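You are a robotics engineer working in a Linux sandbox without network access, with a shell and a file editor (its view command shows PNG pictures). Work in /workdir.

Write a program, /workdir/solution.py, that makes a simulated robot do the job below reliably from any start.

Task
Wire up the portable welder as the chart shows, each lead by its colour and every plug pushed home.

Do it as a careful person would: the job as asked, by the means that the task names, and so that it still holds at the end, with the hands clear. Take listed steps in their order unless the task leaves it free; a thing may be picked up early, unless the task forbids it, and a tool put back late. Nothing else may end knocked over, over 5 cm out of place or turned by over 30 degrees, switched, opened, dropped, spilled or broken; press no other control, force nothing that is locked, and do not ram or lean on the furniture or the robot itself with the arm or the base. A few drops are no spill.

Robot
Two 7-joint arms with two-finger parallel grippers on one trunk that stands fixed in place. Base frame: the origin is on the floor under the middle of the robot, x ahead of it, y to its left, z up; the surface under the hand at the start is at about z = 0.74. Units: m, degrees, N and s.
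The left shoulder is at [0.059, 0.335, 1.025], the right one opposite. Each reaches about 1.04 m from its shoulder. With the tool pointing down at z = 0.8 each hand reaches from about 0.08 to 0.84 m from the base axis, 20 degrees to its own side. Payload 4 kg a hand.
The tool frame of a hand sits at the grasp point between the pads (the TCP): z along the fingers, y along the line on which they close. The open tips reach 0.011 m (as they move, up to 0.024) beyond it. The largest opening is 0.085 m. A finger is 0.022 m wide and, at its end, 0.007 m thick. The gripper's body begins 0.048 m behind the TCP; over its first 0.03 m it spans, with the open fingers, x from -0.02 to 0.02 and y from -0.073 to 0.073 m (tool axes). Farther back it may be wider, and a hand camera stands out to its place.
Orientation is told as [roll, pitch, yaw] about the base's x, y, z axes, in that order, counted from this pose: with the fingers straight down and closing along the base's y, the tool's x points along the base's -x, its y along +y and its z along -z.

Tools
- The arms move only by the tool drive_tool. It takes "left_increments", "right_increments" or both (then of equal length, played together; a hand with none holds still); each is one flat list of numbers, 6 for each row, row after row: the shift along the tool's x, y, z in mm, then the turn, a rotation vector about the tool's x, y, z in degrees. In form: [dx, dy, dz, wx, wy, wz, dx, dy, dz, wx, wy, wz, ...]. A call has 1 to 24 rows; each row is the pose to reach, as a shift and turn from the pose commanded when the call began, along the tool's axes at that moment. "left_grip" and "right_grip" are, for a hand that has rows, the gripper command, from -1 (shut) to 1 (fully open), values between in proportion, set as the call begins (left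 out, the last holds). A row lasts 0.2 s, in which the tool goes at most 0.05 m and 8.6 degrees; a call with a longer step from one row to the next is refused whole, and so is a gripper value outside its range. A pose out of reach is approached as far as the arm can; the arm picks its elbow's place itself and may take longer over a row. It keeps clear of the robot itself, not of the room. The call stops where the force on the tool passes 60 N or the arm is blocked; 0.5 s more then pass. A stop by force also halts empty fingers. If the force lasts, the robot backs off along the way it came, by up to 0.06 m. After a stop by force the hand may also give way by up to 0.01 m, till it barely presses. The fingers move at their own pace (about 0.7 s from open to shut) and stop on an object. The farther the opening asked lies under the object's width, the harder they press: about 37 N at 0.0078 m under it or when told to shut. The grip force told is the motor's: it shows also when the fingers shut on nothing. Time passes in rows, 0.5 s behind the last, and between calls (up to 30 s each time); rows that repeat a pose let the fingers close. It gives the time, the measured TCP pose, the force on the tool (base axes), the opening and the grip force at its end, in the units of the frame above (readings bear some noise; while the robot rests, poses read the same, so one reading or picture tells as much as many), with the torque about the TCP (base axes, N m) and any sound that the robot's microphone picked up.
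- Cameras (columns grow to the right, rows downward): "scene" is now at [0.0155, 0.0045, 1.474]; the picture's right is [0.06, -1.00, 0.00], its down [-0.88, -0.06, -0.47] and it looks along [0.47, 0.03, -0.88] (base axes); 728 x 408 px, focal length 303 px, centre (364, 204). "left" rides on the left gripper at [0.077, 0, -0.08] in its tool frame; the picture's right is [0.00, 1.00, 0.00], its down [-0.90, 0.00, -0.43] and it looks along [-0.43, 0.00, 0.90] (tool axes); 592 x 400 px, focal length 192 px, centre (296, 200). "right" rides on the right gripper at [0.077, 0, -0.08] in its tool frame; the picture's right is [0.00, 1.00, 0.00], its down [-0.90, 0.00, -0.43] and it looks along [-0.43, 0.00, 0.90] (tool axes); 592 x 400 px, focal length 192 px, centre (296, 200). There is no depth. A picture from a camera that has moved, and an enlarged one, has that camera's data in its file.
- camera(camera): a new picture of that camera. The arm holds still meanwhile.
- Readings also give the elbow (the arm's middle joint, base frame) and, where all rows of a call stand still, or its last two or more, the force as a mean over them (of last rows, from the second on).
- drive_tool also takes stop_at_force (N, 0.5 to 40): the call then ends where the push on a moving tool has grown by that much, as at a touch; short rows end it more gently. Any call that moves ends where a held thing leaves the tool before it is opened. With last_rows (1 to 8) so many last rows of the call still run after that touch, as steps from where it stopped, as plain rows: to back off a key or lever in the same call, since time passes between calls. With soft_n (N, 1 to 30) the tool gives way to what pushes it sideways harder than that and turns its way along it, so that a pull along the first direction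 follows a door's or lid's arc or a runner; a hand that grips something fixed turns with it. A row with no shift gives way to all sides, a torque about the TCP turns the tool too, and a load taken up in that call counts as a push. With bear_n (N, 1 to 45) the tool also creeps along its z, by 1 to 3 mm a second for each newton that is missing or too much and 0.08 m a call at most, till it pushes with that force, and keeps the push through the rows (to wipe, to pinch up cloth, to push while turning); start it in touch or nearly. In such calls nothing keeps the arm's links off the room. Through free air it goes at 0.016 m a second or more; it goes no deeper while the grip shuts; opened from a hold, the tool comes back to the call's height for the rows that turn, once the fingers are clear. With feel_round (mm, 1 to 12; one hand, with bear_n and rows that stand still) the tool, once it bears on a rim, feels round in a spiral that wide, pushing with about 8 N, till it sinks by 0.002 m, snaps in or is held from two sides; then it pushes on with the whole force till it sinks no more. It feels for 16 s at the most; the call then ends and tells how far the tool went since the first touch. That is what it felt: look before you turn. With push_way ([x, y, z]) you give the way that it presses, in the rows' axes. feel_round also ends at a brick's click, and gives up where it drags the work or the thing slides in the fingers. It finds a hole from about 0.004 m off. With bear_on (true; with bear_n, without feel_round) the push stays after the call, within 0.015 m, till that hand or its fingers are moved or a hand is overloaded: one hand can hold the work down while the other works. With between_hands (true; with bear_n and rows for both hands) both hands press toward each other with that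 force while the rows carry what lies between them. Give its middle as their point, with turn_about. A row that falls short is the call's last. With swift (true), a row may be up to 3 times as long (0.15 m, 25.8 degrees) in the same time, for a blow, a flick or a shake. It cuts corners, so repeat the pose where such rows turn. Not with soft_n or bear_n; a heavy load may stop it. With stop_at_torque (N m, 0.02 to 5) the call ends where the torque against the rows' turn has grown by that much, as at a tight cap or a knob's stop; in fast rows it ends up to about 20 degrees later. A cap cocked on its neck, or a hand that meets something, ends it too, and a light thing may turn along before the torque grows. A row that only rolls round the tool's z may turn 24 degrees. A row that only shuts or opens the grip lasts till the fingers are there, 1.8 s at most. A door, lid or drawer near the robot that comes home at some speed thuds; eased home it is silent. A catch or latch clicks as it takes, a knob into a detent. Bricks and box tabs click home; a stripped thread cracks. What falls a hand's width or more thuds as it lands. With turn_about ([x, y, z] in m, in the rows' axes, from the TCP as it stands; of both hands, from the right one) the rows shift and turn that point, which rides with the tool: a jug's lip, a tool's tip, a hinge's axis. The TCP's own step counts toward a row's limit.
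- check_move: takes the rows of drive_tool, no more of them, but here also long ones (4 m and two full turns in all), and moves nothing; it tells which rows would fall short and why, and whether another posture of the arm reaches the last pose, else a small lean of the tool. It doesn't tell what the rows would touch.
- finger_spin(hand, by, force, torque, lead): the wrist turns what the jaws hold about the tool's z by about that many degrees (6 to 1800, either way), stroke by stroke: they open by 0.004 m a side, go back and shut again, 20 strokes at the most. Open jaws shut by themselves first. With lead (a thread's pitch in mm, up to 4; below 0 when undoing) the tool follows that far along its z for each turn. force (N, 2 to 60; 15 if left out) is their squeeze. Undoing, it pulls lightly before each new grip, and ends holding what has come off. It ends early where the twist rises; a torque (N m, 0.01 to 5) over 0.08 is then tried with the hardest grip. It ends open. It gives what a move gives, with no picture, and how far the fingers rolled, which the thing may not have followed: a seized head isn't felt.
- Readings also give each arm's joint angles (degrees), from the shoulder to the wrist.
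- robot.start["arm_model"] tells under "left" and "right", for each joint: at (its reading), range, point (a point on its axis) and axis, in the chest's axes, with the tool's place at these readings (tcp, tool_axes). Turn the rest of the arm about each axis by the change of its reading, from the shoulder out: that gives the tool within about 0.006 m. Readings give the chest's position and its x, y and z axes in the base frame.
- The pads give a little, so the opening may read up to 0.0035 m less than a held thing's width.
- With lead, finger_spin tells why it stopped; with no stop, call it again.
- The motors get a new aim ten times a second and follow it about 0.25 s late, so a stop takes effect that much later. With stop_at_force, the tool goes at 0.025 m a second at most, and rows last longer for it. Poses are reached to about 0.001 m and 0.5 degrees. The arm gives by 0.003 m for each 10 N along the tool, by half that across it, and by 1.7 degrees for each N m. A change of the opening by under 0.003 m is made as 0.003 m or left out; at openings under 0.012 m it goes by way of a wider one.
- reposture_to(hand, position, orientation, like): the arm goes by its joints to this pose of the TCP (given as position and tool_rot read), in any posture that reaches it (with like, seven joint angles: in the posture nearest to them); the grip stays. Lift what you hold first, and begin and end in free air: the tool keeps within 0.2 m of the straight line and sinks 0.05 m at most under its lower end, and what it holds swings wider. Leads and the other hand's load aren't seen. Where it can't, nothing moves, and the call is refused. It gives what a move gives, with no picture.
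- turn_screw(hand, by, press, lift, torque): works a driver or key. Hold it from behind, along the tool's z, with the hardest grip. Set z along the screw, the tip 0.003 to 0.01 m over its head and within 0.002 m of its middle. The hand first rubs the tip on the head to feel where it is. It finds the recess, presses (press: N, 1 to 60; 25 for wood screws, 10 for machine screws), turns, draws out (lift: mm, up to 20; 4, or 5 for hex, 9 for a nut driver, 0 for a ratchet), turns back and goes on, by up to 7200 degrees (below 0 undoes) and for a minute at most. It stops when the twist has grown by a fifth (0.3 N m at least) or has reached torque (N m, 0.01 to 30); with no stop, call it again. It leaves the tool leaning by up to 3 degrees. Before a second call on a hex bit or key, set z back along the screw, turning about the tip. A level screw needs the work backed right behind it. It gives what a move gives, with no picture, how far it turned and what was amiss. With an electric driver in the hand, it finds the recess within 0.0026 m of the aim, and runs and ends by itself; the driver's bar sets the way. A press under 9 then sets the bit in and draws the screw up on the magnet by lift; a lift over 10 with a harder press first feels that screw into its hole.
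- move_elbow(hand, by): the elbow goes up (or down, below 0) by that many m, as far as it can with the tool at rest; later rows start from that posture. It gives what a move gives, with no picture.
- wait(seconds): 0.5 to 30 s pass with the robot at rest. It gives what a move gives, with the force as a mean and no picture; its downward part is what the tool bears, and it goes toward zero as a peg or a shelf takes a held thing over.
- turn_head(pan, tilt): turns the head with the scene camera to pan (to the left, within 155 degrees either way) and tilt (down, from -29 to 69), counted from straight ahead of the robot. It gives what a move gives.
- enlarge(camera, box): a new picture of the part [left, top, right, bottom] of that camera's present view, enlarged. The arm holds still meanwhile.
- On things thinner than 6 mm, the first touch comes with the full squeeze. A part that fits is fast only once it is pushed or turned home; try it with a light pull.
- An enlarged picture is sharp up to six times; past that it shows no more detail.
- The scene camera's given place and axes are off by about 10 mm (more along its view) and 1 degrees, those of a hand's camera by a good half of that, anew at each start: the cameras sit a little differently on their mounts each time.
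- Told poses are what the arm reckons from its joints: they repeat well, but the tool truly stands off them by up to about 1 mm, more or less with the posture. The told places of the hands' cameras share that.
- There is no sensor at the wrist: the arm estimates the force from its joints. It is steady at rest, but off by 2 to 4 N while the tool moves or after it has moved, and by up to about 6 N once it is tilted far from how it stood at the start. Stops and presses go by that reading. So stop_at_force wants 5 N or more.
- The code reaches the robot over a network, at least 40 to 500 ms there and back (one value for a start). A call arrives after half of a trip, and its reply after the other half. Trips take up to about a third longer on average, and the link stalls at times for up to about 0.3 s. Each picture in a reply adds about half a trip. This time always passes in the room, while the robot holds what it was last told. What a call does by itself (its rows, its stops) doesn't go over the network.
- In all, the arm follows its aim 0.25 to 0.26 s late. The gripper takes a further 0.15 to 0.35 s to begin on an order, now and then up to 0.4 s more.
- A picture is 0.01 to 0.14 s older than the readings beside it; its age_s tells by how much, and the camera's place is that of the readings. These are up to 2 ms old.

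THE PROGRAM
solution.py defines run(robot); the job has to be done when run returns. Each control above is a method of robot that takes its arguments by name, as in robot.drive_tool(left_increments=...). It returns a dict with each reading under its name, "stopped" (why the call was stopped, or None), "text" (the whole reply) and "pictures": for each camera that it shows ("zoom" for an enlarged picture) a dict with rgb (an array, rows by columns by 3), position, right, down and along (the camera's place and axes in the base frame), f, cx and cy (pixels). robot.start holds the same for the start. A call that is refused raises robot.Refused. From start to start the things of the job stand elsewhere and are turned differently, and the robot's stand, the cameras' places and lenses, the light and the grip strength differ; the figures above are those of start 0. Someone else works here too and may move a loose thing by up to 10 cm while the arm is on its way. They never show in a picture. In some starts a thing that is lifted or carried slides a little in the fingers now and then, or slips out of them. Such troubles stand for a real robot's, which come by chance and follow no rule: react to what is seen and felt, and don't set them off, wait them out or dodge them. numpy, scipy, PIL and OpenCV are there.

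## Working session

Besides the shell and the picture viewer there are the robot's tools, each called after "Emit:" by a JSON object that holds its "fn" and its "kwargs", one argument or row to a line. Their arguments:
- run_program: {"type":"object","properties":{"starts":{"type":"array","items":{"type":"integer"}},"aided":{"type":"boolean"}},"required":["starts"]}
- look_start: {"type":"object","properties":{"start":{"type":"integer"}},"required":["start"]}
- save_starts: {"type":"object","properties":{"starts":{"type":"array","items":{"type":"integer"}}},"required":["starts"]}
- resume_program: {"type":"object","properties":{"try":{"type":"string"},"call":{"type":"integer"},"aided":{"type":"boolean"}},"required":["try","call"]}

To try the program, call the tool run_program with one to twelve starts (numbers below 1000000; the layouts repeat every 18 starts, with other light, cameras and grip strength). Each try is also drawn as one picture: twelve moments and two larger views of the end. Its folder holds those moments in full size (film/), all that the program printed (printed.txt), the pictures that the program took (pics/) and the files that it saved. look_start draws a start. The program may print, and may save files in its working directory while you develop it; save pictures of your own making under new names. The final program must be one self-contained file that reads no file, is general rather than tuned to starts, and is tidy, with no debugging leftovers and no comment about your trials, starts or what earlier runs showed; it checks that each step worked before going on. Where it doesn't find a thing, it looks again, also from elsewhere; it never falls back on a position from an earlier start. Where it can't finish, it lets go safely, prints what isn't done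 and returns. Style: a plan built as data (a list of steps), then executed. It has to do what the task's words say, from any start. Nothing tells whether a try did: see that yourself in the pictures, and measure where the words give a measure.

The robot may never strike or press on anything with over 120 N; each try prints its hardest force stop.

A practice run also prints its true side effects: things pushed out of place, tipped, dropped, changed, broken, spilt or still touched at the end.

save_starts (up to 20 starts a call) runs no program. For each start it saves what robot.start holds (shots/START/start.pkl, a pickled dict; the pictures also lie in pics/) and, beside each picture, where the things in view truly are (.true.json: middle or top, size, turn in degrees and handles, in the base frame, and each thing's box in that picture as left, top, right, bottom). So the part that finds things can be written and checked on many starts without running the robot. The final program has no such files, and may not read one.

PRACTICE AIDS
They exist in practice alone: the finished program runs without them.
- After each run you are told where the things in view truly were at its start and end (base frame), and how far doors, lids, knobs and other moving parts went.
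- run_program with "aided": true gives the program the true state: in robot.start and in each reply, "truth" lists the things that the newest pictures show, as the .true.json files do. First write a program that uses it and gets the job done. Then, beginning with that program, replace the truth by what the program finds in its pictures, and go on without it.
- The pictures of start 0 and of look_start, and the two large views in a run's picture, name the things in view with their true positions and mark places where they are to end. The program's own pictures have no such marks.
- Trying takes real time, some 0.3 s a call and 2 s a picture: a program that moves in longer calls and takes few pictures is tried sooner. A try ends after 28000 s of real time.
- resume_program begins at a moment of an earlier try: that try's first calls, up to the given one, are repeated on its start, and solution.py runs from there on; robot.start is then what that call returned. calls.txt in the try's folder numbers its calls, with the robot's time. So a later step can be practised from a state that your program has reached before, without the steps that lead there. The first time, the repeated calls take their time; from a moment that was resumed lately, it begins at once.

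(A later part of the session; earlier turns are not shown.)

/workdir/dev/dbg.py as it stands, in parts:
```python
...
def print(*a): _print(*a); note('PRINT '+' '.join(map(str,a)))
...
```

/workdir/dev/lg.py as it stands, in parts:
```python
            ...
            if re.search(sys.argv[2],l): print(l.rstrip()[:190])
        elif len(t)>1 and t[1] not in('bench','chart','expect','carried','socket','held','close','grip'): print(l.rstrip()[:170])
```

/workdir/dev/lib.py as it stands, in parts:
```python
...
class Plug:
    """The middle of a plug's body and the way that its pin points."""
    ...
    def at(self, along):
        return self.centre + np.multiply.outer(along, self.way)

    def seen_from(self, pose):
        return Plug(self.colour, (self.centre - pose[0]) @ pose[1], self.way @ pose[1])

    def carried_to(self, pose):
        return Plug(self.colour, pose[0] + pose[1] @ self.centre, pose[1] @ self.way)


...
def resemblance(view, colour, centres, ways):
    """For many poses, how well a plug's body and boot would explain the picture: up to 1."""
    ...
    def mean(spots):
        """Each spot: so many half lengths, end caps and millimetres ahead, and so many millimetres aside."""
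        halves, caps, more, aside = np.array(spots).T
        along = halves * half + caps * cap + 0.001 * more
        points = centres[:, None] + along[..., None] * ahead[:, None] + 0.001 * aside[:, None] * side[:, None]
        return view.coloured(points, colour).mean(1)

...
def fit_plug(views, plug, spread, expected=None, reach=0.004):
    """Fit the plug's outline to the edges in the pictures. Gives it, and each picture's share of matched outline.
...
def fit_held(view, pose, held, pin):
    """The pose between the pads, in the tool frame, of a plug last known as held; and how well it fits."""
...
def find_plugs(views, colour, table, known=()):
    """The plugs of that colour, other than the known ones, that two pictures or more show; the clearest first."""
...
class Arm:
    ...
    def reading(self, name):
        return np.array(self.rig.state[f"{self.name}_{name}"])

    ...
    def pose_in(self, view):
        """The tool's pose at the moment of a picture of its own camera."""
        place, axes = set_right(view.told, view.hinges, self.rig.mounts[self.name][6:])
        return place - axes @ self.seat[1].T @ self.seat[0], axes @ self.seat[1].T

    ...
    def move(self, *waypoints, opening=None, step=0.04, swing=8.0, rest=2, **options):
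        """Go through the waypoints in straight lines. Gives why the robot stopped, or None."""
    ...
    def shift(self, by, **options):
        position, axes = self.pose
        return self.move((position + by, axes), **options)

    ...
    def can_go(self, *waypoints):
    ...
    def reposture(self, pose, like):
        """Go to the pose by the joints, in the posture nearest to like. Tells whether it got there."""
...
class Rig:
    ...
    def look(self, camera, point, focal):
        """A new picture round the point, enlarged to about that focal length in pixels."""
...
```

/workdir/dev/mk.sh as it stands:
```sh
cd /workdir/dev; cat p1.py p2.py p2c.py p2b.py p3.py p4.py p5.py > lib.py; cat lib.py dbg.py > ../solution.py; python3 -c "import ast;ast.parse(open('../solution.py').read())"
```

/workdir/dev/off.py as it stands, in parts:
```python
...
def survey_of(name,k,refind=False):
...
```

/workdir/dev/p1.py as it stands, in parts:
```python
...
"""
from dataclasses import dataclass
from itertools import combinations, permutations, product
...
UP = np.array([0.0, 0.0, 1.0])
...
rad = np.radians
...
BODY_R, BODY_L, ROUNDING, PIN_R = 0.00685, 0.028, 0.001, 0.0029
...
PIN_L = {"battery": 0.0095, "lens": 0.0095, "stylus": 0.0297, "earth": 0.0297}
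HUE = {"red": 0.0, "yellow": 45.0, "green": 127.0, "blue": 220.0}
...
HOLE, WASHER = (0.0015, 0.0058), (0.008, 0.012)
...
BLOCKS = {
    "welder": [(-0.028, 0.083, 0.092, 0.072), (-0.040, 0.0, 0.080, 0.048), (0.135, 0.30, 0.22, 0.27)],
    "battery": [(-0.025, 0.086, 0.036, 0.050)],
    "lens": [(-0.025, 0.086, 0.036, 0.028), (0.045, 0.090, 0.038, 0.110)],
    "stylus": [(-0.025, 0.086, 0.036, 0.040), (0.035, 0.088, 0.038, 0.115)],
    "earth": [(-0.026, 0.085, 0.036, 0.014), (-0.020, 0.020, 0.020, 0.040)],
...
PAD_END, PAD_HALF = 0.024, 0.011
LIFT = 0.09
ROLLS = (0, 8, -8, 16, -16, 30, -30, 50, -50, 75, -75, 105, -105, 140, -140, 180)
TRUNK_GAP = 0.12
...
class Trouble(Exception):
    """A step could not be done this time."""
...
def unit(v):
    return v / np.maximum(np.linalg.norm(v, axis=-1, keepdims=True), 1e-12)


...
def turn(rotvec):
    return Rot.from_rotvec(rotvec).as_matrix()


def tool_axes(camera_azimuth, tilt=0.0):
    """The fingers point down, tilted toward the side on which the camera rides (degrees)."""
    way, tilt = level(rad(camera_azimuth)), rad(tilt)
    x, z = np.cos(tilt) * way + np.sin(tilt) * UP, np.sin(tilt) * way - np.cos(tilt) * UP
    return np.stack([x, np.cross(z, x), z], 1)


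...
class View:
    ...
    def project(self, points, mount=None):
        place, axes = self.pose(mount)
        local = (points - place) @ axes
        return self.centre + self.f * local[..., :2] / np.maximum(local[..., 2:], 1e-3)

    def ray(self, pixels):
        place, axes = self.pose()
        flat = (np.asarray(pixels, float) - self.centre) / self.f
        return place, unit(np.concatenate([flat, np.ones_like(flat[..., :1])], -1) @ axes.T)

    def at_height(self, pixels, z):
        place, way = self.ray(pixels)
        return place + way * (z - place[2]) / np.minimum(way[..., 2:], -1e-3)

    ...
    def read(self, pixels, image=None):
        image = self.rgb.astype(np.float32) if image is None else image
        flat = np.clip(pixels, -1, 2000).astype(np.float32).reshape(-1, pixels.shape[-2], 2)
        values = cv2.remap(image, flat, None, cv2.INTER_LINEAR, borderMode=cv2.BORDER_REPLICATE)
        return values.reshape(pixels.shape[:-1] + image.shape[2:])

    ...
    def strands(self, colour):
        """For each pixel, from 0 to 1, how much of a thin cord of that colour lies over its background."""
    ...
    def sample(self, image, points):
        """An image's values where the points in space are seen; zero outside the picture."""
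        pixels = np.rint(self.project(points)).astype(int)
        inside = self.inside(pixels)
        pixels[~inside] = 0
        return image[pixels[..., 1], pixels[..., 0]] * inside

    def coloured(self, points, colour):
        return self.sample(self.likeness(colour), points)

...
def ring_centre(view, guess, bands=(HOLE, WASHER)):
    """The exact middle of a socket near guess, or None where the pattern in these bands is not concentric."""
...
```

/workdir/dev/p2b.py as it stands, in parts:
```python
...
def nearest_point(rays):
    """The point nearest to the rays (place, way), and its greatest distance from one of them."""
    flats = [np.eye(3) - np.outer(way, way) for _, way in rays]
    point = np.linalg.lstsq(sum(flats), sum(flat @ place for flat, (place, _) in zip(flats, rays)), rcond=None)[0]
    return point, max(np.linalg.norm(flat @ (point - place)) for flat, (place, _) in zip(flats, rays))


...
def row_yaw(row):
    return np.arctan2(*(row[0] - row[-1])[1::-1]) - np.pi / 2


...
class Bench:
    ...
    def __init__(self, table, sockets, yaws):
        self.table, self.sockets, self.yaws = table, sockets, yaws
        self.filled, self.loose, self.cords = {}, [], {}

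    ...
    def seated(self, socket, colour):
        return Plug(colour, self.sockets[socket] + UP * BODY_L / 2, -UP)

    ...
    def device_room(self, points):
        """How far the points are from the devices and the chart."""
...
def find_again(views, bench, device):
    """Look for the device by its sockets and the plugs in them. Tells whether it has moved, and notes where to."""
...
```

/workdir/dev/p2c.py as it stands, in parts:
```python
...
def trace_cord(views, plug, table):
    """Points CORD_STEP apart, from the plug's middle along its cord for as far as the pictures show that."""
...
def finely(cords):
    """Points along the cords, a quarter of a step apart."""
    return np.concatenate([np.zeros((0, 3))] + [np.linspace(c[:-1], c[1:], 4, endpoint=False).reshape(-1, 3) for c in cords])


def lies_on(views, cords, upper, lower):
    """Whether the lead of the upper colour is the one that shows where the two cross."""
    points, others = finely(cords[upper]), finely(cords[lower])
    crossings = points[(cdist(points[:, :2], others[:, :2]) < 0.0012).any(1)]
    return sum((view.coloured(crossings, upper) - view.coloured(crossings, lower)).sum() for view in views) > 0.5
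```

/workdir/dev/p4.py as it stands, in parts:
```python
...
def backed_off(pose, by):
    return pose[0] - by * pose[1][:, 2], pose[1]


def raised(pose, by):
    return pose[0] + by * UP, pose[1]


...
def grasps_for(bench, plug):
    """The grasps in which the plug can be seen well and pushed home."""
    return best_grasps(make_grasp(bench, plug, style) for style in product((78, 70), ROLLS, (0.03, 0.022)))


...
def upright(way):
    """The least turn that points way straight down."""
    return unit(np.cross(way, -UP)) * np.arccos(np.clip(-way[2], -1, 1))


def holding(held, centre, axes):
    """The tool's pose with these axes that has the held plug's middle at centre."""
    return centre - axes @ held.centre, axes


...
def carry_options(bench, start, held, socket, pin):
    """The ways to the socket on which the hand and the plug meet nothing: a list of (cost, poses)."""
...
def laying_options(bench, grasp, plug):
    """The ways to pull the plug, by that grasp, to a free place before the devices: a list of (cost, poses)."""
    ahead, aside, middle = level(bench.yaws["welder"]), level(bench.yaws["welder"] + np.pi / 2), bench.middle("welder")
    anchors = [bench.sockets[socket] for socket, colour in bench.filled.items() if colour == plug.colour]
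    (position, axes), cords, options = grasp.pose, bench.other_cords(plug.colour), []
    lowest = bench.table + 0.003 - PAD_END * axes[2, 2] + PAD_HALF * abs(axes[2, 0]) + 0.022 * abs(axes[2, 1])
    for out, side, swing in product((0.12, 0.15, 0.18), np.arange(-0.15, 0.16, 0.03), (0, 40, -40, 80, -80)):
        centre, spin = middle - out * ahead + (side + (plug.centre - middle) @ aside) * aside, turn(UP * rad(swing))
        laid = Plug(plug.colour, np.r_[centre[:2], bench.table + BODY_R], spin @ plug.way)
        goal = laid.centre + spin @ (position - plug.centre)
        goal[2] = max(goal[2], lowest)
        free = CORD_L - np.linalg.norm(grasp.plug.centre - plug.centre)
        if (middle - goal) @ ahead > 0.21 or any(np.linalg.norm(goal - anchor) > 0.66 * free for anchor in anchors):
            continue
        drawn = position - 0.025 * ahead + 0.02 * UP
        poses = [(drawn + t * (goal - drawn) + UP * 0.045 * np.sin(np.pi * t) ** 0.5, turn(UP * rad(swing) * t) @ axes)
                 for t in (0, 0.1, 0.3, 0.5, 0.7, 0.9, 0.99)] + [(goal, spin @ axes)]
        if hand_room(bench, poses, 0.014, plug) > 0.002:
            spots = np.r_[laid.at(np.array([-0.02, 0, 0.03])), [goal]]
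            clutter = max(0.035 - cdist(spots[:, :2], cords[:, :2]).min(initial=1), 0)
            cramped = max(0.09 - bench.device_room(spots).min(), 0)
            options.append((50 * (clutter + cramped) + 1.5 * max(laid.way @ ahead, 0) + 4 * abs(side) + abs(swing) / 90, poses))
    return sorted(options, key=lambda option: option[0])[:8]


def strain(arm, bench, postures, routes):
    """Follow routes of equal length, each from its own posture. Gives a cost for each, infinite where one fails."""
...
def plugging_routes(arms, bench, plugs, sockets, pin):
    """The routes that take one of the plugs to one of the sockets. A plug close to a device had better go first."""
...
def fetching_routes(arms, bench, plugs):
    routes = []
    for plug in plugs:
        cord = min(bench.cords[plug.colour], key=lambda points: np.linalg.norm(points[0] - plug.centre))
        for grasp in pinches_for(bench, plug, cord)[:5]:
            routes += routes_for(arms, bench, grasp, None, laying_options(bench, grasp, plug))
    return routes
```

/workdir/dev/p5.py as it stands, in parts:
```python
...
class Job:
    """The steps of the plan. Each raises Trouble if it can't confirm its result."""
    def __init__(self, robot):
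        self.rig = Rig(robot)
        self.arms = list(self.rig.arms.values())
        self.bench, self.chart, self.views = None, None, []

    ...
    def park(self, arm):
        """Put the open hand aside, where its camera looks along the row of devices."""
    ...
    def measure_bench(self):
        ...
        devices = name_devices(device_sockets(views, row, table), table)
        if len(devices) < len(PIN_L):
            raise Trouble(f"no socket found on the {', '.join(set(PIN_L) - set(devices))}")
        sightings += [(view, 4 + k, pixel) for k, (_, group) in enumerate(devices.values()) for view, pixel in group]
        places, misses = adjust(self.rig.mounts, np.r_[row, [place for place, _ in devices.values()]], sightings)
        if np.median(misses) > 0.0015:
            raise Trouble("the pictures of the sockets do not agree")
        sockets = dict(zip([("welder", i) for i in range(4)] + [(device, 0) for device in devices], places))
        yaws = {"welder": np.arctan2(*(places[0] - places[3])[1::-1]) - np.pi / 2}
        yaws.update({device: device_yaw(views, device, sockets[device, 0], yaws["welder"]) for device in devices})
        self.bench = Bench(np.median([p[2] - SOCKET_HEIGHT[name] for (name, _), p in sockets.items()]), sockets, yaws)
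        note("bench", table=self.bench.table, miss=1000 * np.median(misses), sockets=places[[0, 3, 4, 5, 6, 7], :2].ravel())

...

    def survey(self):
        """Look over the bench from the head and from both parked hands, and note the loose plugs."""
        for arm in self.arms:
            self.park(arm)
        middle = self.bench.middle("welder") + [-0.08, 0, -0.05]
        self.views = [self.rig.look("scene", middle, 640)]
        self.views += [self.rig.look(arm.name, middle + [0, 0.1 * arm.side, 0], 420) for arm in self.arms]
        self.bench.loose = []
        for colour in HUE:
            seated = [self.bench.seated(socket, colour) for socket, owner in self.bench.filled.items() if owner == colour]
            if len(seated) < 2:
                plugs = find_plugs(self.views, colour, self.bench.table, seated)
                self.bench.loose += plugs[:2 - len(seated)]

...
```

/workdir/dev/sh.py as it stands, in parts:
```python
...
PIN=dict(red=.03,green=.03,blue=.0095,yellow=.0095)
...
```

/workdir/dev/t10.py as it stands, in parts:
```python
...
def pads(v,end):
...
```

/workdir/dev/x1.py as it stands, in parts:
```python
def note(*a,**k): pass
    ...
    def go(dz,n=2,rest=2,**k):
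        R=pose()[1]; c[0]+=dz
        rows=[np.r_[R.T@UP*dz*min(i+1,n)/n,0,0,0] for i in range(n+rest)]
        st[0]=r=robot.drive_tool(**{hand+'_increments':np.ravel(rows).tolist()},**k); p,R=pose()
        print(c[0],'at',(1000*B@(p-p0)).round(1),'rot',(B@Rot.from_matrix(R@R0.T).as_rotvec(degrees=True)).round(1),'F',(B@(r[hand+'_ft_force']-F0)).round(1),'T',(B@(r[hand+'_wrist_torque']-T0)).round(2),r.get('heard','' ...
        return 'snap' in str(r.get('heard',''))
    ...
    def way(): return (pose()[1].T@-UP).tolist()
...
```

Emit:
{"fn": "resume_program", "kwargs": {
  "try": "012_start4",
  "call": 152
}}

```text
start 4: the program ran to its end; ended at 280 s after 9 calls; force stops 0; side effects: none; picture: runs/021_start4/film.png
truly, at the start (base frame, m): yellow lead middle [0.299, 0.17, 0.743]; yellow plug middle [0.24, 0.06, 0.747], turned 174.0 degrees; yellow plug middle [0.278, 0.047, 0.747], turned -177.0 degrees; blue lead middle [0.329, -0.148, 0.743]; blue plug middle [0.344, -0.024, 0.747], turned 174.0 degrees; blue plug middle [0.382, -0.036, 0.747], turned -30.0 degrees; red lead middle [0.347, 0.259, 0.744]; red plug middle [0.322, 0.127, 0.747], turned 176.0 degrees; red plug middle [0.361, 0.125, 0.747], turned 178.0 degrees; green lead middle [0.302, -0.214, 0.744]; green plug middle [0.245, -0.092, 0.747], turned -161.0 degrees; green plug middle [0.293, -0.079, 0.747], turned 178.0 degrees; stylus stand middle [0.533, -0.144, 0.797], turned -98.0 degrees; battery pack middle [0.525, 0.273, 0.765], turned -88.0 degrees; portable welder middle [0.498, 0.019, 0.776], turned -99.0 degrees; lens stand middle [0.481, 0.18, 0.795], turned -90.0 degrees
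truly, at the end (base frame, m): yellow lead middle [0.298, 0.17, 0.743]; yellow plug middle [0.24, 0.06, 0.747], turned 172.0 degrees; yellow plug middle [0.277, 0.048, 0.747], turned -179.0 degrees; blue lead middle [0.46, 0.069, 0.821]; blue plug middle [0.45, 0.18, 0.782], turned -135.0 degrees; blue plug middle [0.487, 0.085, 0.827], turned -151.0 degrees; red lead middle [0.47, -0.03, 0.835]; red plug middle [0.504, -0.14, 0.784], turned -10.0 degrees; red plug middle [0.466, -0.039, 0.816], turned -21.0 degrees; green lead middle [0.32, -0.208, 0.743]; green plug middle [0.245, -0.092, 0.747], turned 1.0 degrees; green plug middle [0.297, -0.077, 0.747], turned 21.0 degrees; stylus stand middle [0.533, -0.144, 0.797], turned -98.0 degrees; earth block middle [0.538, -0.242, 0.76], turned -88.0 degrees; portable welder middle [0.498, 0.019, 0.776], turned -99.0 degrees; round tin middle [0.505, -0.395, 0.748], turned -90.0 degrees
-21 at [ -0.4   1.4 -17.8] rot [ 0.1 -0.   0.1] F [ 1.9 -0.5 -0.9] T [-0.04  0.37  0.13]  stopped in row 9 (left hand): the force on the too {'stop_at_force': 12}
-21 at [ -0.5   1.5 -15.5] rot [ 0.1 -0.   0.1] F [ 2.8 -0.2 -0.8] T [-0.02 -0.1   0.09]   {'left_grip': -0.44}
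1.5 at [-0.4  1.7  6.5] rot [ 0.1 -0.   0.1] F [1.1 2.  0.6] T [-0.06  0.17 -0.11]   
1.5 at [-0.3  1.9  6.3] rot [ 0.2 -0.   0.1] F [1.  2.8 0.8] T [-0.03  0.19 -0.12]   {'left_grip': -1}
0.0076
1.5 at [ -1.1   1.3 -12.2] rot [-1.3 -2.7  0.7] F [ 0.   3.4 32.1] T [-0.1  -0.15 -0.14] snap  {'bear_n': 30, 'soft_n': 3, 'push_way': [-0.9755345439458565, 0.0061384662926878275, 0.21976048962432534], 'turn_about': [-0.05, 0, 0.03]}
12.199999999999989 0.0076
1.5 at [ -0.3   1.1 -12.1] rot [-1.2 -2.9  0.7] F [ 0.6 -0.3  2.2] T [-0.11  0.22  0.  ]   {'left_grip': -0.44}
```

```bash
cd /workdir/dev; python3 - <<'E'
s=open('p2c.py').read()
s=s.replace('''    crossings = points[(cdist(points[:, :2], others[:, :2]) < 0.0012).any(1)]
    return sum((view.coloured(crossings, upper) - view.coloured(crossings, lower)).sum() for view in views) > 0.5''','''    crossings = points[(cdist(view.project(points), view.project(others)) < 1.0).any(1)]
    return (view.sample(view.strands(upper), crossings) - view.sample(view.strands(lower), crossings)).sum() > 0.5''').replace("def lies_on(views,","def lies_on(view,")
open('p2c.py','w').write(s)

s=open('p2b.py').read()
s=s.replace("self.filled, self.loose, self.cords = {}, [], {}","self.filled, self.proud, self.loose, self.cords = {}, set(), [], {}")
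open('p2b.py','w').write(s)

s=open('p5.py').read()
s=s.replace("np.arctan2(*(places[0] - places[3])[1::-1]) - np.pi / 2","row_yaw(places[:4])")
s=s.replace("self.bench, self.chart, self.views = None, None, []","self.bench, self.chart, self.views, self.failures = None, None, [], []")
a=s.index("    def survey(self):")
s=s[:a]+'''    def survey(self, closer=None):
        """Look over the bench from the head, from both parked hands and, with closer, from that arm's hand nearby."""
        bench = self.bench
        for arm in self.arms:
            self.park(arm)
        middle = bench.middle("welder") + [-0.08, 0, -0.05]
        views = [self.rig.look("scene", middle, 640)]
        views += [self.rig.look(arm.name, middle + [0, 0.1 * arm.side, 0], 420) for arm in self.arms]
        if closer:
            for aside in (0.15, -0.05):
                closer.move((middle + [-0.12, aside * closer.side, 0.27], tool_axes(20 * closer.side, 35)))
                views.append(self.rig.look(closer.name, middle + [0, aside * closer.side, 0], 260))
            self.park(closer)
        for device in BLOCKS:
            before = bench.middle(device), bench.yaws[device]
            if find_again(views, bench, device):
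                note("moved " + device, by=1000 * (bench.middle(device) - before[0]), yaw=np.degrees(bench.yaws[device] - before[1]))
                pass
        for socket in [socket for socket in bench.filled if has_come_out(views, bench, socket)]:
            note("out", socket=socket)
            del bench.filled[socket]
        bench.loose = []
        for colour in HUE:
            plugs = [bench.seated(socket, colour) for socket, owner in bench.filled.items() if owner == colour]
            loose = find_plugs(views, colour, bench.table, plugs)[:2 - len(plugs)] if len(plugs) < 2 else []
            bench.loose += loose
            bench.cords[colour] = [trace_cord(views, plug, bench.table) for plug in plugs + loose]
        self.views = views

    def lead_order(self):
        """The leads' colours: one that lies on another comes before it, else the one nearer to the devices."""
        cords, order = self.bench.cords, []
        rest = sorted(HUE, key=lambda colour: np.mean(self.bench.device_room(finely(cords[colour]))) if cords[colour] else 1)
        while rest:
            order.append(min(rest, key=lambda lower: sum(lies_on(self.views[0], cords, upper, lower) for upper in rest if upper != lower)))
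            rest.remove(order[-1])
        note("order", order=order)
        return order

    # -- one lead

    def sockets_of(self, colour):
        number, device = self.chart[colour]
        return [("welder", number), (device, 0)]

    def connect(self, colour):
        """Put both plugs of the lead into their sockets, looking over the bench after each move."""
        closer = None
        for attempt in range(ATTEMPTS + 1):
            if closer or not self.views:
                self.survey(closer)
            sockets = [socket for socket in self.sockets_of(colour) if socket not in self.bench.filled]
            if not sockets:
                return
            if attempt < ATTEMPTS:
                closer = None
                try:
                    self.follow(self.choose_route(colour, sockets))
                except Trouble as trouble:
                    print(f"{colour} lead: {trouble}")
                    closer = self.arms[attempt % 2] if self.views else None
        raise Trouble(f"the {colour} lead is not connected after {ATTEMPTS} attempts")

    def choose_route(self, colour, sockets):
        """Pick a plug, a grasp and an arm, and bring that arm to the start of a route that it can follow."""
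        def cost(route):
            return route.cost + 2 * sum(np.linalg.norm(route.grasp.plug.centre - place) < 0.008 for place in self.failures)

        plugs = [plug for plug in self.bench.loose if plug.colour == colour]
        note("plugs " + colour, **{f"p{i}": np.r_[p.centre, p.way] for i, p in enumerate(plugs)})
        if not plugs:
            raise Trouble("no loose plug is to be seen")
        routes = plugging_routes(self.arms, self.bench, plugs, sockets, PIN_L[self.chart[colour][1]])
        route = self.enter(sorted((r for r in routes if cost(r) - r.cost + r.grasp.cost < 3), key=cost))
        route = route or self.enter(sorted(routes + fetching_routes(self.arms, self.bench, plugs), key=cost))
        if not route:
            raise Trouble("no way found to take a plug")
        return route

    def enter(self, routes):
        """The first of the routes that its arm, once at the entry, can follow; None if six have failed."""
        tried = []
        for route in routes:
            arm = route.arm
            if len(tried) < 6 and sum(arm is a and np.abs(route.posture - q).max() < rad(10) for a, q in tried) < 2:
                tried.append((arm, route.posture))
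                for other in self.arms:
                    if other is not arm:
                        self.park(other)
                if arm.reposture(route.entry, route.posture) and arm.can_go(*route.picking, *route.carrying):
                    note("route", arm=arm.name, socket=route.socket, style=route.grasp.style, at=route.grasp.plug.centre, gcost=route.grasp.cost, cost=route.cost, tried=len(tried))
                    return route
        return None

    def follow(self, route):
        views, self.views = self.views, []
        try:
            route.arm.go(backed_off(route.grasp.pose, 0.06), opening=route.grasp.opening)
            if route.socket:
                self.plug_in(route.arm, self.look_closely(route.arm, route.grasp, views), route.socket)
            else:
                self.fetch(route.arm, route.grasp, route.carrying)
        except Trouble:
            self.failures.append(route.grasp.plug.centre)
            raise
        finally:
            self.withdraw(route.arm)

    def fetch(self, arm, grasp, poses):
        """Pull a plug that can't be taken well, by its body or its cord, to a better place."""
        close = self.rig.look(arm.name, grasp.plug.centre, 400)
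        note("pinch", show=(close, grasp.plug), goal=poses[-1][0])
        if close.coloured(grasp.plug.centre + 0.003 * np.vstack([np.eye(3), -np.eye(3)]), grasp.plug.colour).max() < 0.5:
            raise Trouble("it is not where it was seen")
        self.shut_on(arm, grasp)
        stopped = arm.move(*poses[:-1], step=0.012, swing=6)
        arm.move(poses[-1], step=0.004, stop_at_force=8)
        note("fetched", stopped=stopped, width=1000 * arm.reading("gripper_width"), F=arm.reading("ft_force"))
        arm.move(opening=0.03)

    def plug_in(self, arm, grasp, socket):
        pin = PIN_L[self.chart[grasp.plug.colour][1]]
        held = self.take(arm, grasp)
        try:
            arm.go(raised(arm.pose, LIFT), step=0.02)
            for _ in range(3):
                held = self.carry(arm, held, socket, pin)
                if self.find_socket(arm, held, socket, pin) and self.push_in(arm, held, socket, pin):
                    return
            raise Trouble("the pin does not find the hole")
        except Trouble:
            self.put_back(arm, grasp)
            raise

    def look_closely(self, arm, grasp, views):
        """The grasp, set by a look at the plug from the hand that hovers over it."""
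        close = self.rig.look(arm.name, grasp.plug.centre, 700)
        plug, shares = fit_plug([close] + views, grasp.plug, spread=(np.eye(3) / 0.003, np.eye(3) / 0.15))
        ahead, reverse = resemblance(close, plug.colour, np.tile(plug.centre, (2, 1)), np.array([plug.way, -plug.way]))
        note("close", moved=1000 * (plug.centre - grasp.plug.centre), way=plug.way, shares=shares, ahead=ahead, reverse=reverse, show=(close, plug))
        if shares[0] < 0.5 or ahead < max(0.5, reverse):
            raise Trouble("the plug is not where it was seen")
        self.bench.loose = [plug if other is grasp.plug else other for other in self.bench.loose]
        grasps = [g for g in grasps_for(self.bench, plug) if g.pose[1][:, 2] @ grasp.pose[1][:, 2] > 0.9]
        if not grasps:
            raise Trouble("the fingers have no room round the plug")
        return min(grasps, key=lambda g: g.cost - 0.3 * (g.style == grasp.style))

    def shut_on(self, arm, grasp):
        """Go down to the grasp, feeling for the table, and shut the fingers. Gives the tool's pose."""
        arm.go(backed_off(grasp.pose, 0.03), opening=grasp.opening)
        free = arm.reading("ft_force")
        stopped = arm.move(raised(grasp.pose, -0.002 * grasp.to_table), step=0.004, stop_at_force=8)
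        push, short = arm.reading("ft_force") - free, arm.pose[0] - grasp.pose[0]
        note("touch", short=1000 * short, F=push, stopped=bool(stopped))
        if short[2] > 0.0025:
            raise Trouble("the fingers met something on their way down")
        if stopped or push[2] > 2:
            arm.shift(UP * (0.0007 + 0.0003 * max(push[2], 0)))
        pose = arm.pose
        arm.move(opening=0.0)
        note("grip", style=grasp.style, width=1000 * arm.reading("gripper_width"), force=arm.reading("grasp_force"))
        return pose

    def take(self, arm, grasp):
        """Grip the plug. Gives its pose in the tool frame."""
        held = grasp.plug.seen_from(self.shut_on(arm, grasp))
        if not arm.holds_plug:
            arm.move(opening=grasp.opening)
            raise Trouble("the fingers did not shut cleanly on the plug")
        self.bench.loose = [plug for plug in self.bench.loose if plug.colour != held.colour]
        return Plug(held.colour, held.centre * [1, 0, 1], unit(held.way * [1, 0, 1]))

    def look_in_hand(self, arm, held, pin):
        """Where the plug now sits between the pads."""
        if not arm.holds_plug:
            raise Trouble("the plug has left the fingers")
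        view = self.rig.look(arm.name, held.carried_to(arm.pose).at(pin / 2 - 0.005), 820)
        pose = arm.pose_in(view)
        new, support = fit_held(view, pose, held, pin)
        note("held", at=1000 * new.centre, by=1000 * (new.centre - held.centre), slant=np.degrees(np.arctan2(-new.way[0], new.way[2])), wy=new.way[1], support=support, show=(view, new.carried_to(pose)))
        if support < 0.33:
            raise Trouble("the plug can't be made out in the fingers")
        return new

    def carry(self, arm, held, socket, pin):
        """Bring the lifted plug, pin down, to a lookout beside the socket. Gives its pose in the fingers."""
        held = self.look_in_hand(arm, held, pin)
        options = carry_options(self.bench, arm.pose, held, socket, pin)
        strains = strain(arm, self.bench, np.tile(arm.joints, (len(options), 1)), [o[1] for o in options]) if options else []
        for _, poses in sorted(((min(more, 9) + cost, poses) for more, (cost, poses) in zip(strains, options)), key=lambda o: o[0]):
            if arm.can_go(*poses[1:]):
                arm.go(*poses[1:-3], step=0.025)
                note("carried", q=np.degrees(arm.joints), F=arm.reading("ft_force"))
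                return self.look_in_hand(arm, held, pin)
        raise Trouble("the arm can't bring the plug to its socket")

    def find_socket(self, arm, held, socket, pin):
        """Sight the socket from the lookout, and again between the fingers from above it: the two lines cross in it.

        Gives False if its device turns out to stand somewhere else.
        """
        known = self.bench.sockets[socket]
        view = self.rig.look(arm.name, known, 900)
        found = ring_centre(view, known)
        note("socket", off=None if found is None else 1000 * (found - known), show=(view, None))
        if found is not None and np.linalg.norm(found - known) < 0.004:
            self.bench.sockets[socket] = found
        else:
            views = [self.rig.look(camera, known, 700 if camera == "scene" else 330) for camera in self.rig.mounts]
            if find_again(views + [view], self.bench, socket[0]):
                note("moved " + socket[0], by=1000 * (self.bench.sockets[socket] - known))
                return False
        position, axes = self.over_socket(arm, held, socket, pin + 0.018)
        arm.go((position - 0.05 * unit(axes[:, 2] * [1, 1, 0]), axes), (position, axes), step=0.015)
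        above = self.rig.look(arm.name, self.bench.sockets[socket], 900)
        pixel = view.project(self.bench.sockets[socket])
        for height in known[2] + np.array([0, 0.002, -0.002, 0.004, -0.004]):
            hole = ring_centre(above, view.at_height(pixel, height), (HOLE,))
            if hole is not None:
                place, miss = nearest_point([view.ray(pixel), above.ray(above.project(hole))])
                note("hole", off=1000 * (place - known), miss=1000 * miss, show=(above, None))
                height = np.clip(place[2], known[2] - 0.0015, known[2] + 0.0015) if miss < 0.0006 else known[2]
                self.bench.sockets[socket] = above.at_height(above.project(hole), height)
                break
        else:
            note("nohole", show=(above, None))
            pass
        return True

    def over_socket(self, arm, held, socket, height):
        """The pose in which the plug stands upright with its body that high over the socket."""
        axes = turn(upright(arm.pose[1] @ held.way)) @ arm.pose[1]
        return holding(held, self.bench.sockets[socket] + UP * (BODY_L / 2 + height), axes)

    def line_up(self, arm, held, socket, pin):
        """Bring the pin's tip just over the hole. Gives the plug's pose in the fingers."""
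        for _ in range(3):
            held = self.look_in_hand(arm, held, pin)
            before = held.carried_to(arm.pose)
            arm.go(self.over_socket(arm, held, socket, pin + 0.004), step=0.006)
            if np.linalg.norm((before.at(BODY_L / 2 + pin) - self.bench.sockets[socket])[:2]) < 0.004 and before.way[2] < -0.997:
                break
        return held

    def press(self, arm, tip, **options):
        """Bear straight down, yielding about the pin's tip (in the tool frame). Tells whether the plug snapped in."""
        self.rig.heard, before = "", arm.pose
        stopped = arm.move(push_way=(-UP @ arm.pose[1]).tolist(), turn_about=tip.tolist(), **options)
        note("press", heard=self.rig.heard.strip(), went=1000 * (arm.pose[0] - before[0]), F=arm.reading("ft_force"), how=list(options.values()), st=(stopped or "")[28:70])
        return "snap" in self.rig.heard

    def push_in(self, arm, held, socket, pin):
        """Push the plug home and let it go. Gives False, with the plug lifted clear, if the pin missed the hole."""
        held = self.line_up(arm, held, socket, pin)
        tip = held.at(BODY_L / 2 + pin)
        home = self.press(arm, tip, bear_n=PUSH, feel_round=4) or self.press(arm, tip, bear_n=PUSH, soft_n=3, rest=10)
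        if not home:
            with suppress(Trouble):
                held = self.look_in_hand(arm, held, pin)
            if held.carried_to(arm.pose).at(BODY_L / 2 + pin)[2] > self.bench.sockets[socket][2] - 0.003:
                arm.go(raised(arm.pose, 0.04), step=0.01)
                return False
        plug = held.carried_to(arm.pose)
        self.bench.filled[socket] = plug.colour
        arm.move(opening=0.024)
        if not home:
            home = self.press_shoulder(arm, plug, pin)
        if not home:
            self.bench.proud.add(socket)
        arm.move(backed_off(arm.pose, 0.04), step=0.015)
        return True

    def press_shoulder(self, arm, plug, pin):
        """Shut the fingers on the boot and push on the back of the plug's body, where they can't slip."""
        position, axes = arm.pose
        edge = position + axes @ [-PAD_HALF, 0, PAD_END]
        arm.move(raised(arm.pose, plug.at(-BODY_L / 2 - 0.002)[2] - edge[2]), step=0.01)
        arm.move(opening=0.0)
        tip = plug.seen_from(arm.pose).at(BODY_L / 2 + pin)
        home = any(self.press(arm, tip, bear_n=PUSH + more, soft_n=3, rest=12) for more in (5, 14))
        arm.move(opening=0.024)
        return home

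    def put_back(self, arm, grasp):
        """Lay a plug that is still in the fingers down where it was taken."""
        if arm.holds_plug:
            arm.shift(UP * np.clip(self.bench.table + 0.16 - arm.pose[0][2], 0, 0.06))
            arm.move(raised(grasp.pose, LIFT), step=0.025)
            arm.move(raised(grasp.pose, 0.03))
            arm.move(raised(grasp.pose, 0.001), step=0.004, stop_at_force=8)
        arm.move(opening=0.03)

    def withdraw(self, arm):
        """Take the empty hand back and up, out from among the cords."""
        position, axes = backed_off(arm.pose, 0.02)
        high = np.r_[position[:2], max(position[2], self.bench.table + 0.30)]
        arm.move((position, axes), (high, turn(upright(axes[:, 2]) / 2) @ axes), step=0.025)

    def left_undone(self):
        if not self.chart:
            return ["no lead is connected"]
        return [f"the {colour} plug is not {'home ' * (socket in self.bench.proud)}in the {socket[0]}'s socket"
                for colour in self.chart for socket in self.sockets_of(colour)
                if socket not in self.bench.filled or socket in self.bench.proud]


def execute(job, plan):
    """Carry out the steps in order, each up to three times. Tells whether all of them worked."""
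    for name, *arguments in plan:
        for _ in range(3):
            try:
                getattr(job, name)(*arguments)
                break
            except Trouble as trouble:
                print(f"{name}: {trouble}")
        else:
            return False
    return True


def run(robot):
    job = Job(robot)
    if execute(job, [("clear_the_view",), ("measure_bench",), ("read_chart",), ("survey",)]):
        for colour in job.lead_order() * 2:
            try:
                job.connect(colour)
            except Trouble as trouble:
                print(trouble)
    print("Not done: " + "; ".join(job.left_undone()) if job.left_undone() else "Done: all plugs are home.")
'''
open('p5.py','w').write(s)
s=open('p1.py').read()
s=s.replace("from dataclasses","from contextlib import suppress\nfrom dataclasses").replace("LIFT = 0.09\n","LIFT, PUSH, ATTEMPTS = 0.09, 26, 6\n")
open('p1.py','w').write(s)
s=open('p2b.py').read()
s+='''

def has_come_out(views, bench, socket):
    """Whether a socket that had a plug shows its hole again."""
    place = bench.sockets[socket]
    body = place + np.outer([0.007, 0.014, 0.021], UP)
    return (np.median([view.coloured(body, bench.filled[socket]).mean() for view in views]) < 0.2
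            and views[0].coloured(body, bench.filled[socket]).max() < 0.3 and ring_centre(views[0], place) is not None)
'''
open('p2b.py','w').write(s)
s=open('lg.py').read()
s=s.replace("'close','grip')","'close','grip','touch','hole','plugs')")
open('lg.py','w').write(s)
E
sh mk.sh; cat > t25.py <<'E'
from off import *
np.set_printoptions(precision=3,suppress=True)
for name,k,colour,socks in (('012_start0',4,'yellow',[('welder',1),('battery',0)]),('012_start2',1,'blue',[('lens',0)]),('011_start13',3,'blue',[('lens',0)]),('012_start3',2,'red',[('welder',3),('stylus',0)])):
    views,b,arms,n=survey_of(name,k)
    plugs=[p for p in b.loose if p.colour==colour]; print(name,[(p.centre,p.way) for p in plugs])
    t=time.time(); R=sorted(plugging_routes(arms,b,plugs,socks,PIN[colour]),key=lambda r:r.cost); t1=time.time(); F=sorted(fetching_routes(arms,b,plugs),key=lambda r:r.cost); print('  ',len(R),len(F),f'{t1-t:.1f} {time.time()-t1:.1f}s')
    for r in R[:1]+F[:1]+F[30:31]: print('  ',round(r.cost,1),round(r.grasp.cost,1),r.arm.name,r.socket,r.grasp.style,r.grasp.plug.centre,r.grasp.plug.way,r.carrying[-1][0])
for name in ('012_start0','012_start4','011_start9','012_start1','012_start5'):
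    views,b,arms,n=survey_of(name,0)
    print(name,[(u,l) for u in HUE for l in HUE if u!=l and lies_on(views[0],b.cords,u,l)])
E
python3 t25.py
```

```text
012_start0 [(array([0.42 , 0.109, 0.748]), array([0.916, 0.4  , 0.015])), (array([ 0.418, -0.063,  0.748]), array([ 0.712, -0.7  , -0.055]))]
   0 783 0.0 3.9s
   2.5 1.6 left None (70, 0, 0.03) [0.382 0.093 0.746] [0.924 0.375 0.072] [0.331 0.061 0.769]
   2.6 1.6 left None (70, 0, 0.03) [0.382 0.093 0.746] [0.924 0.375 0.072] [0.33  0.031 0.769]
012_start2 [(array([ 0.401, -0.029,  0.748]), array([-0.05 ,  0.999,  0.001]))]
   0 48 0.0 1.9s
   4.1 2.4 left None (70, 0, 0.03) [ 0.393 -0.111  0.824] [-0.303 -0.106 -0.947] [ 0.313 -0.047  0.839]
   5.0 2.5 right None (70, 105, 0.03) [ 0.392 -0.111  0.812] [ 0.153  0.028 -0.988] [ 0.315 -0.067  0.822]
011_start13 [(array([ 0.484, -0.086,  0.755]), array([-0.165,  0.804, -0.571]))]
   0 145 0.0 2.1s
   1.9 1.5 right None (70, 16, 0.03) [ 0.49  -0.125  0.806] [-0.13   0.308 -0.942] [ 0.358 -0.014  0.813]
   2.5 1.9 left None (50, 0, 0.03) [ 0.489 -0.12   0.794] [-0.15   0.381 -0.912] [ 0.363 -0.011  0.808]
012_start3 [(array([ 0.445, -0.01 ,  0.746]), array([ 0.005, -1.   , -0.008])), (array([ 0.485, -0.01 ,  0.747]), array([-0.003, -1.   ,  0.01 ]))]
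   268 858 3.3 4.1s
   3.7 1.4 left ('welder', 3) (70, 0, 0.03) [ 0.485 -0.01   0.747] [-0.003 -1.     0.01 ] [ 0.581 -0.15   0.838]
   0.8 0.8 left None (70, 0, 0.03) [ 0.445 -0.01   0.746] [ 0.005 -1.    -0.008] [ 0.419 -0.005  0.769]
   0.9 0.9 right None (70, 0, 0.022) [ 0.445 -0.01   0.746] [ 0.005 -1.    -0.008] [ 0.419 -0.005  0.769]
012_start0 [('yellow', 'red')]
012_start4 [('red', 'yellow'), ('green', 'blue')]
011_start9 [('blue', 'green')]
012_start1 []
012_start5 []
```

```bash
cd /workdir/dev; python3 - <<'E'
s=open('p4.py').read()
s=s.replace('''            options.append((50 * (clutter + cramped) + 1.5 * max(laid.way @ ahead, 0) + 4 * abs(side) + abs(swing) / 90, poses))''','''            idle = 3 * (swing == 0 and np.linalg.norm(laid.centre - plug.centre) < 0.04)
            options.append((50 * (clutter + cramped) + idle + 1.5 * max(laid.way @ ahead, 0) + 4 * abs(side) + abs(swing) / 90, poses))''')
open('p4.py','w').write(s)
s=open('p5.py').read()
s=s.replace("self.follow(self.choose_route(colour, sockets))","self.follow(self.choose_route(colour, sockets, tolerance=3 + attempt / 2))").replace("def choose_route(self, colour, sockets):","def choose_route(self, colour, sockets, tolerance):").replace("r.grasp.cost < 3), key","r.grasp.cost < tolerance), key")
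open('p5.py','w').write(s)
E
sh mk.sh
```

```text
(no output)
```

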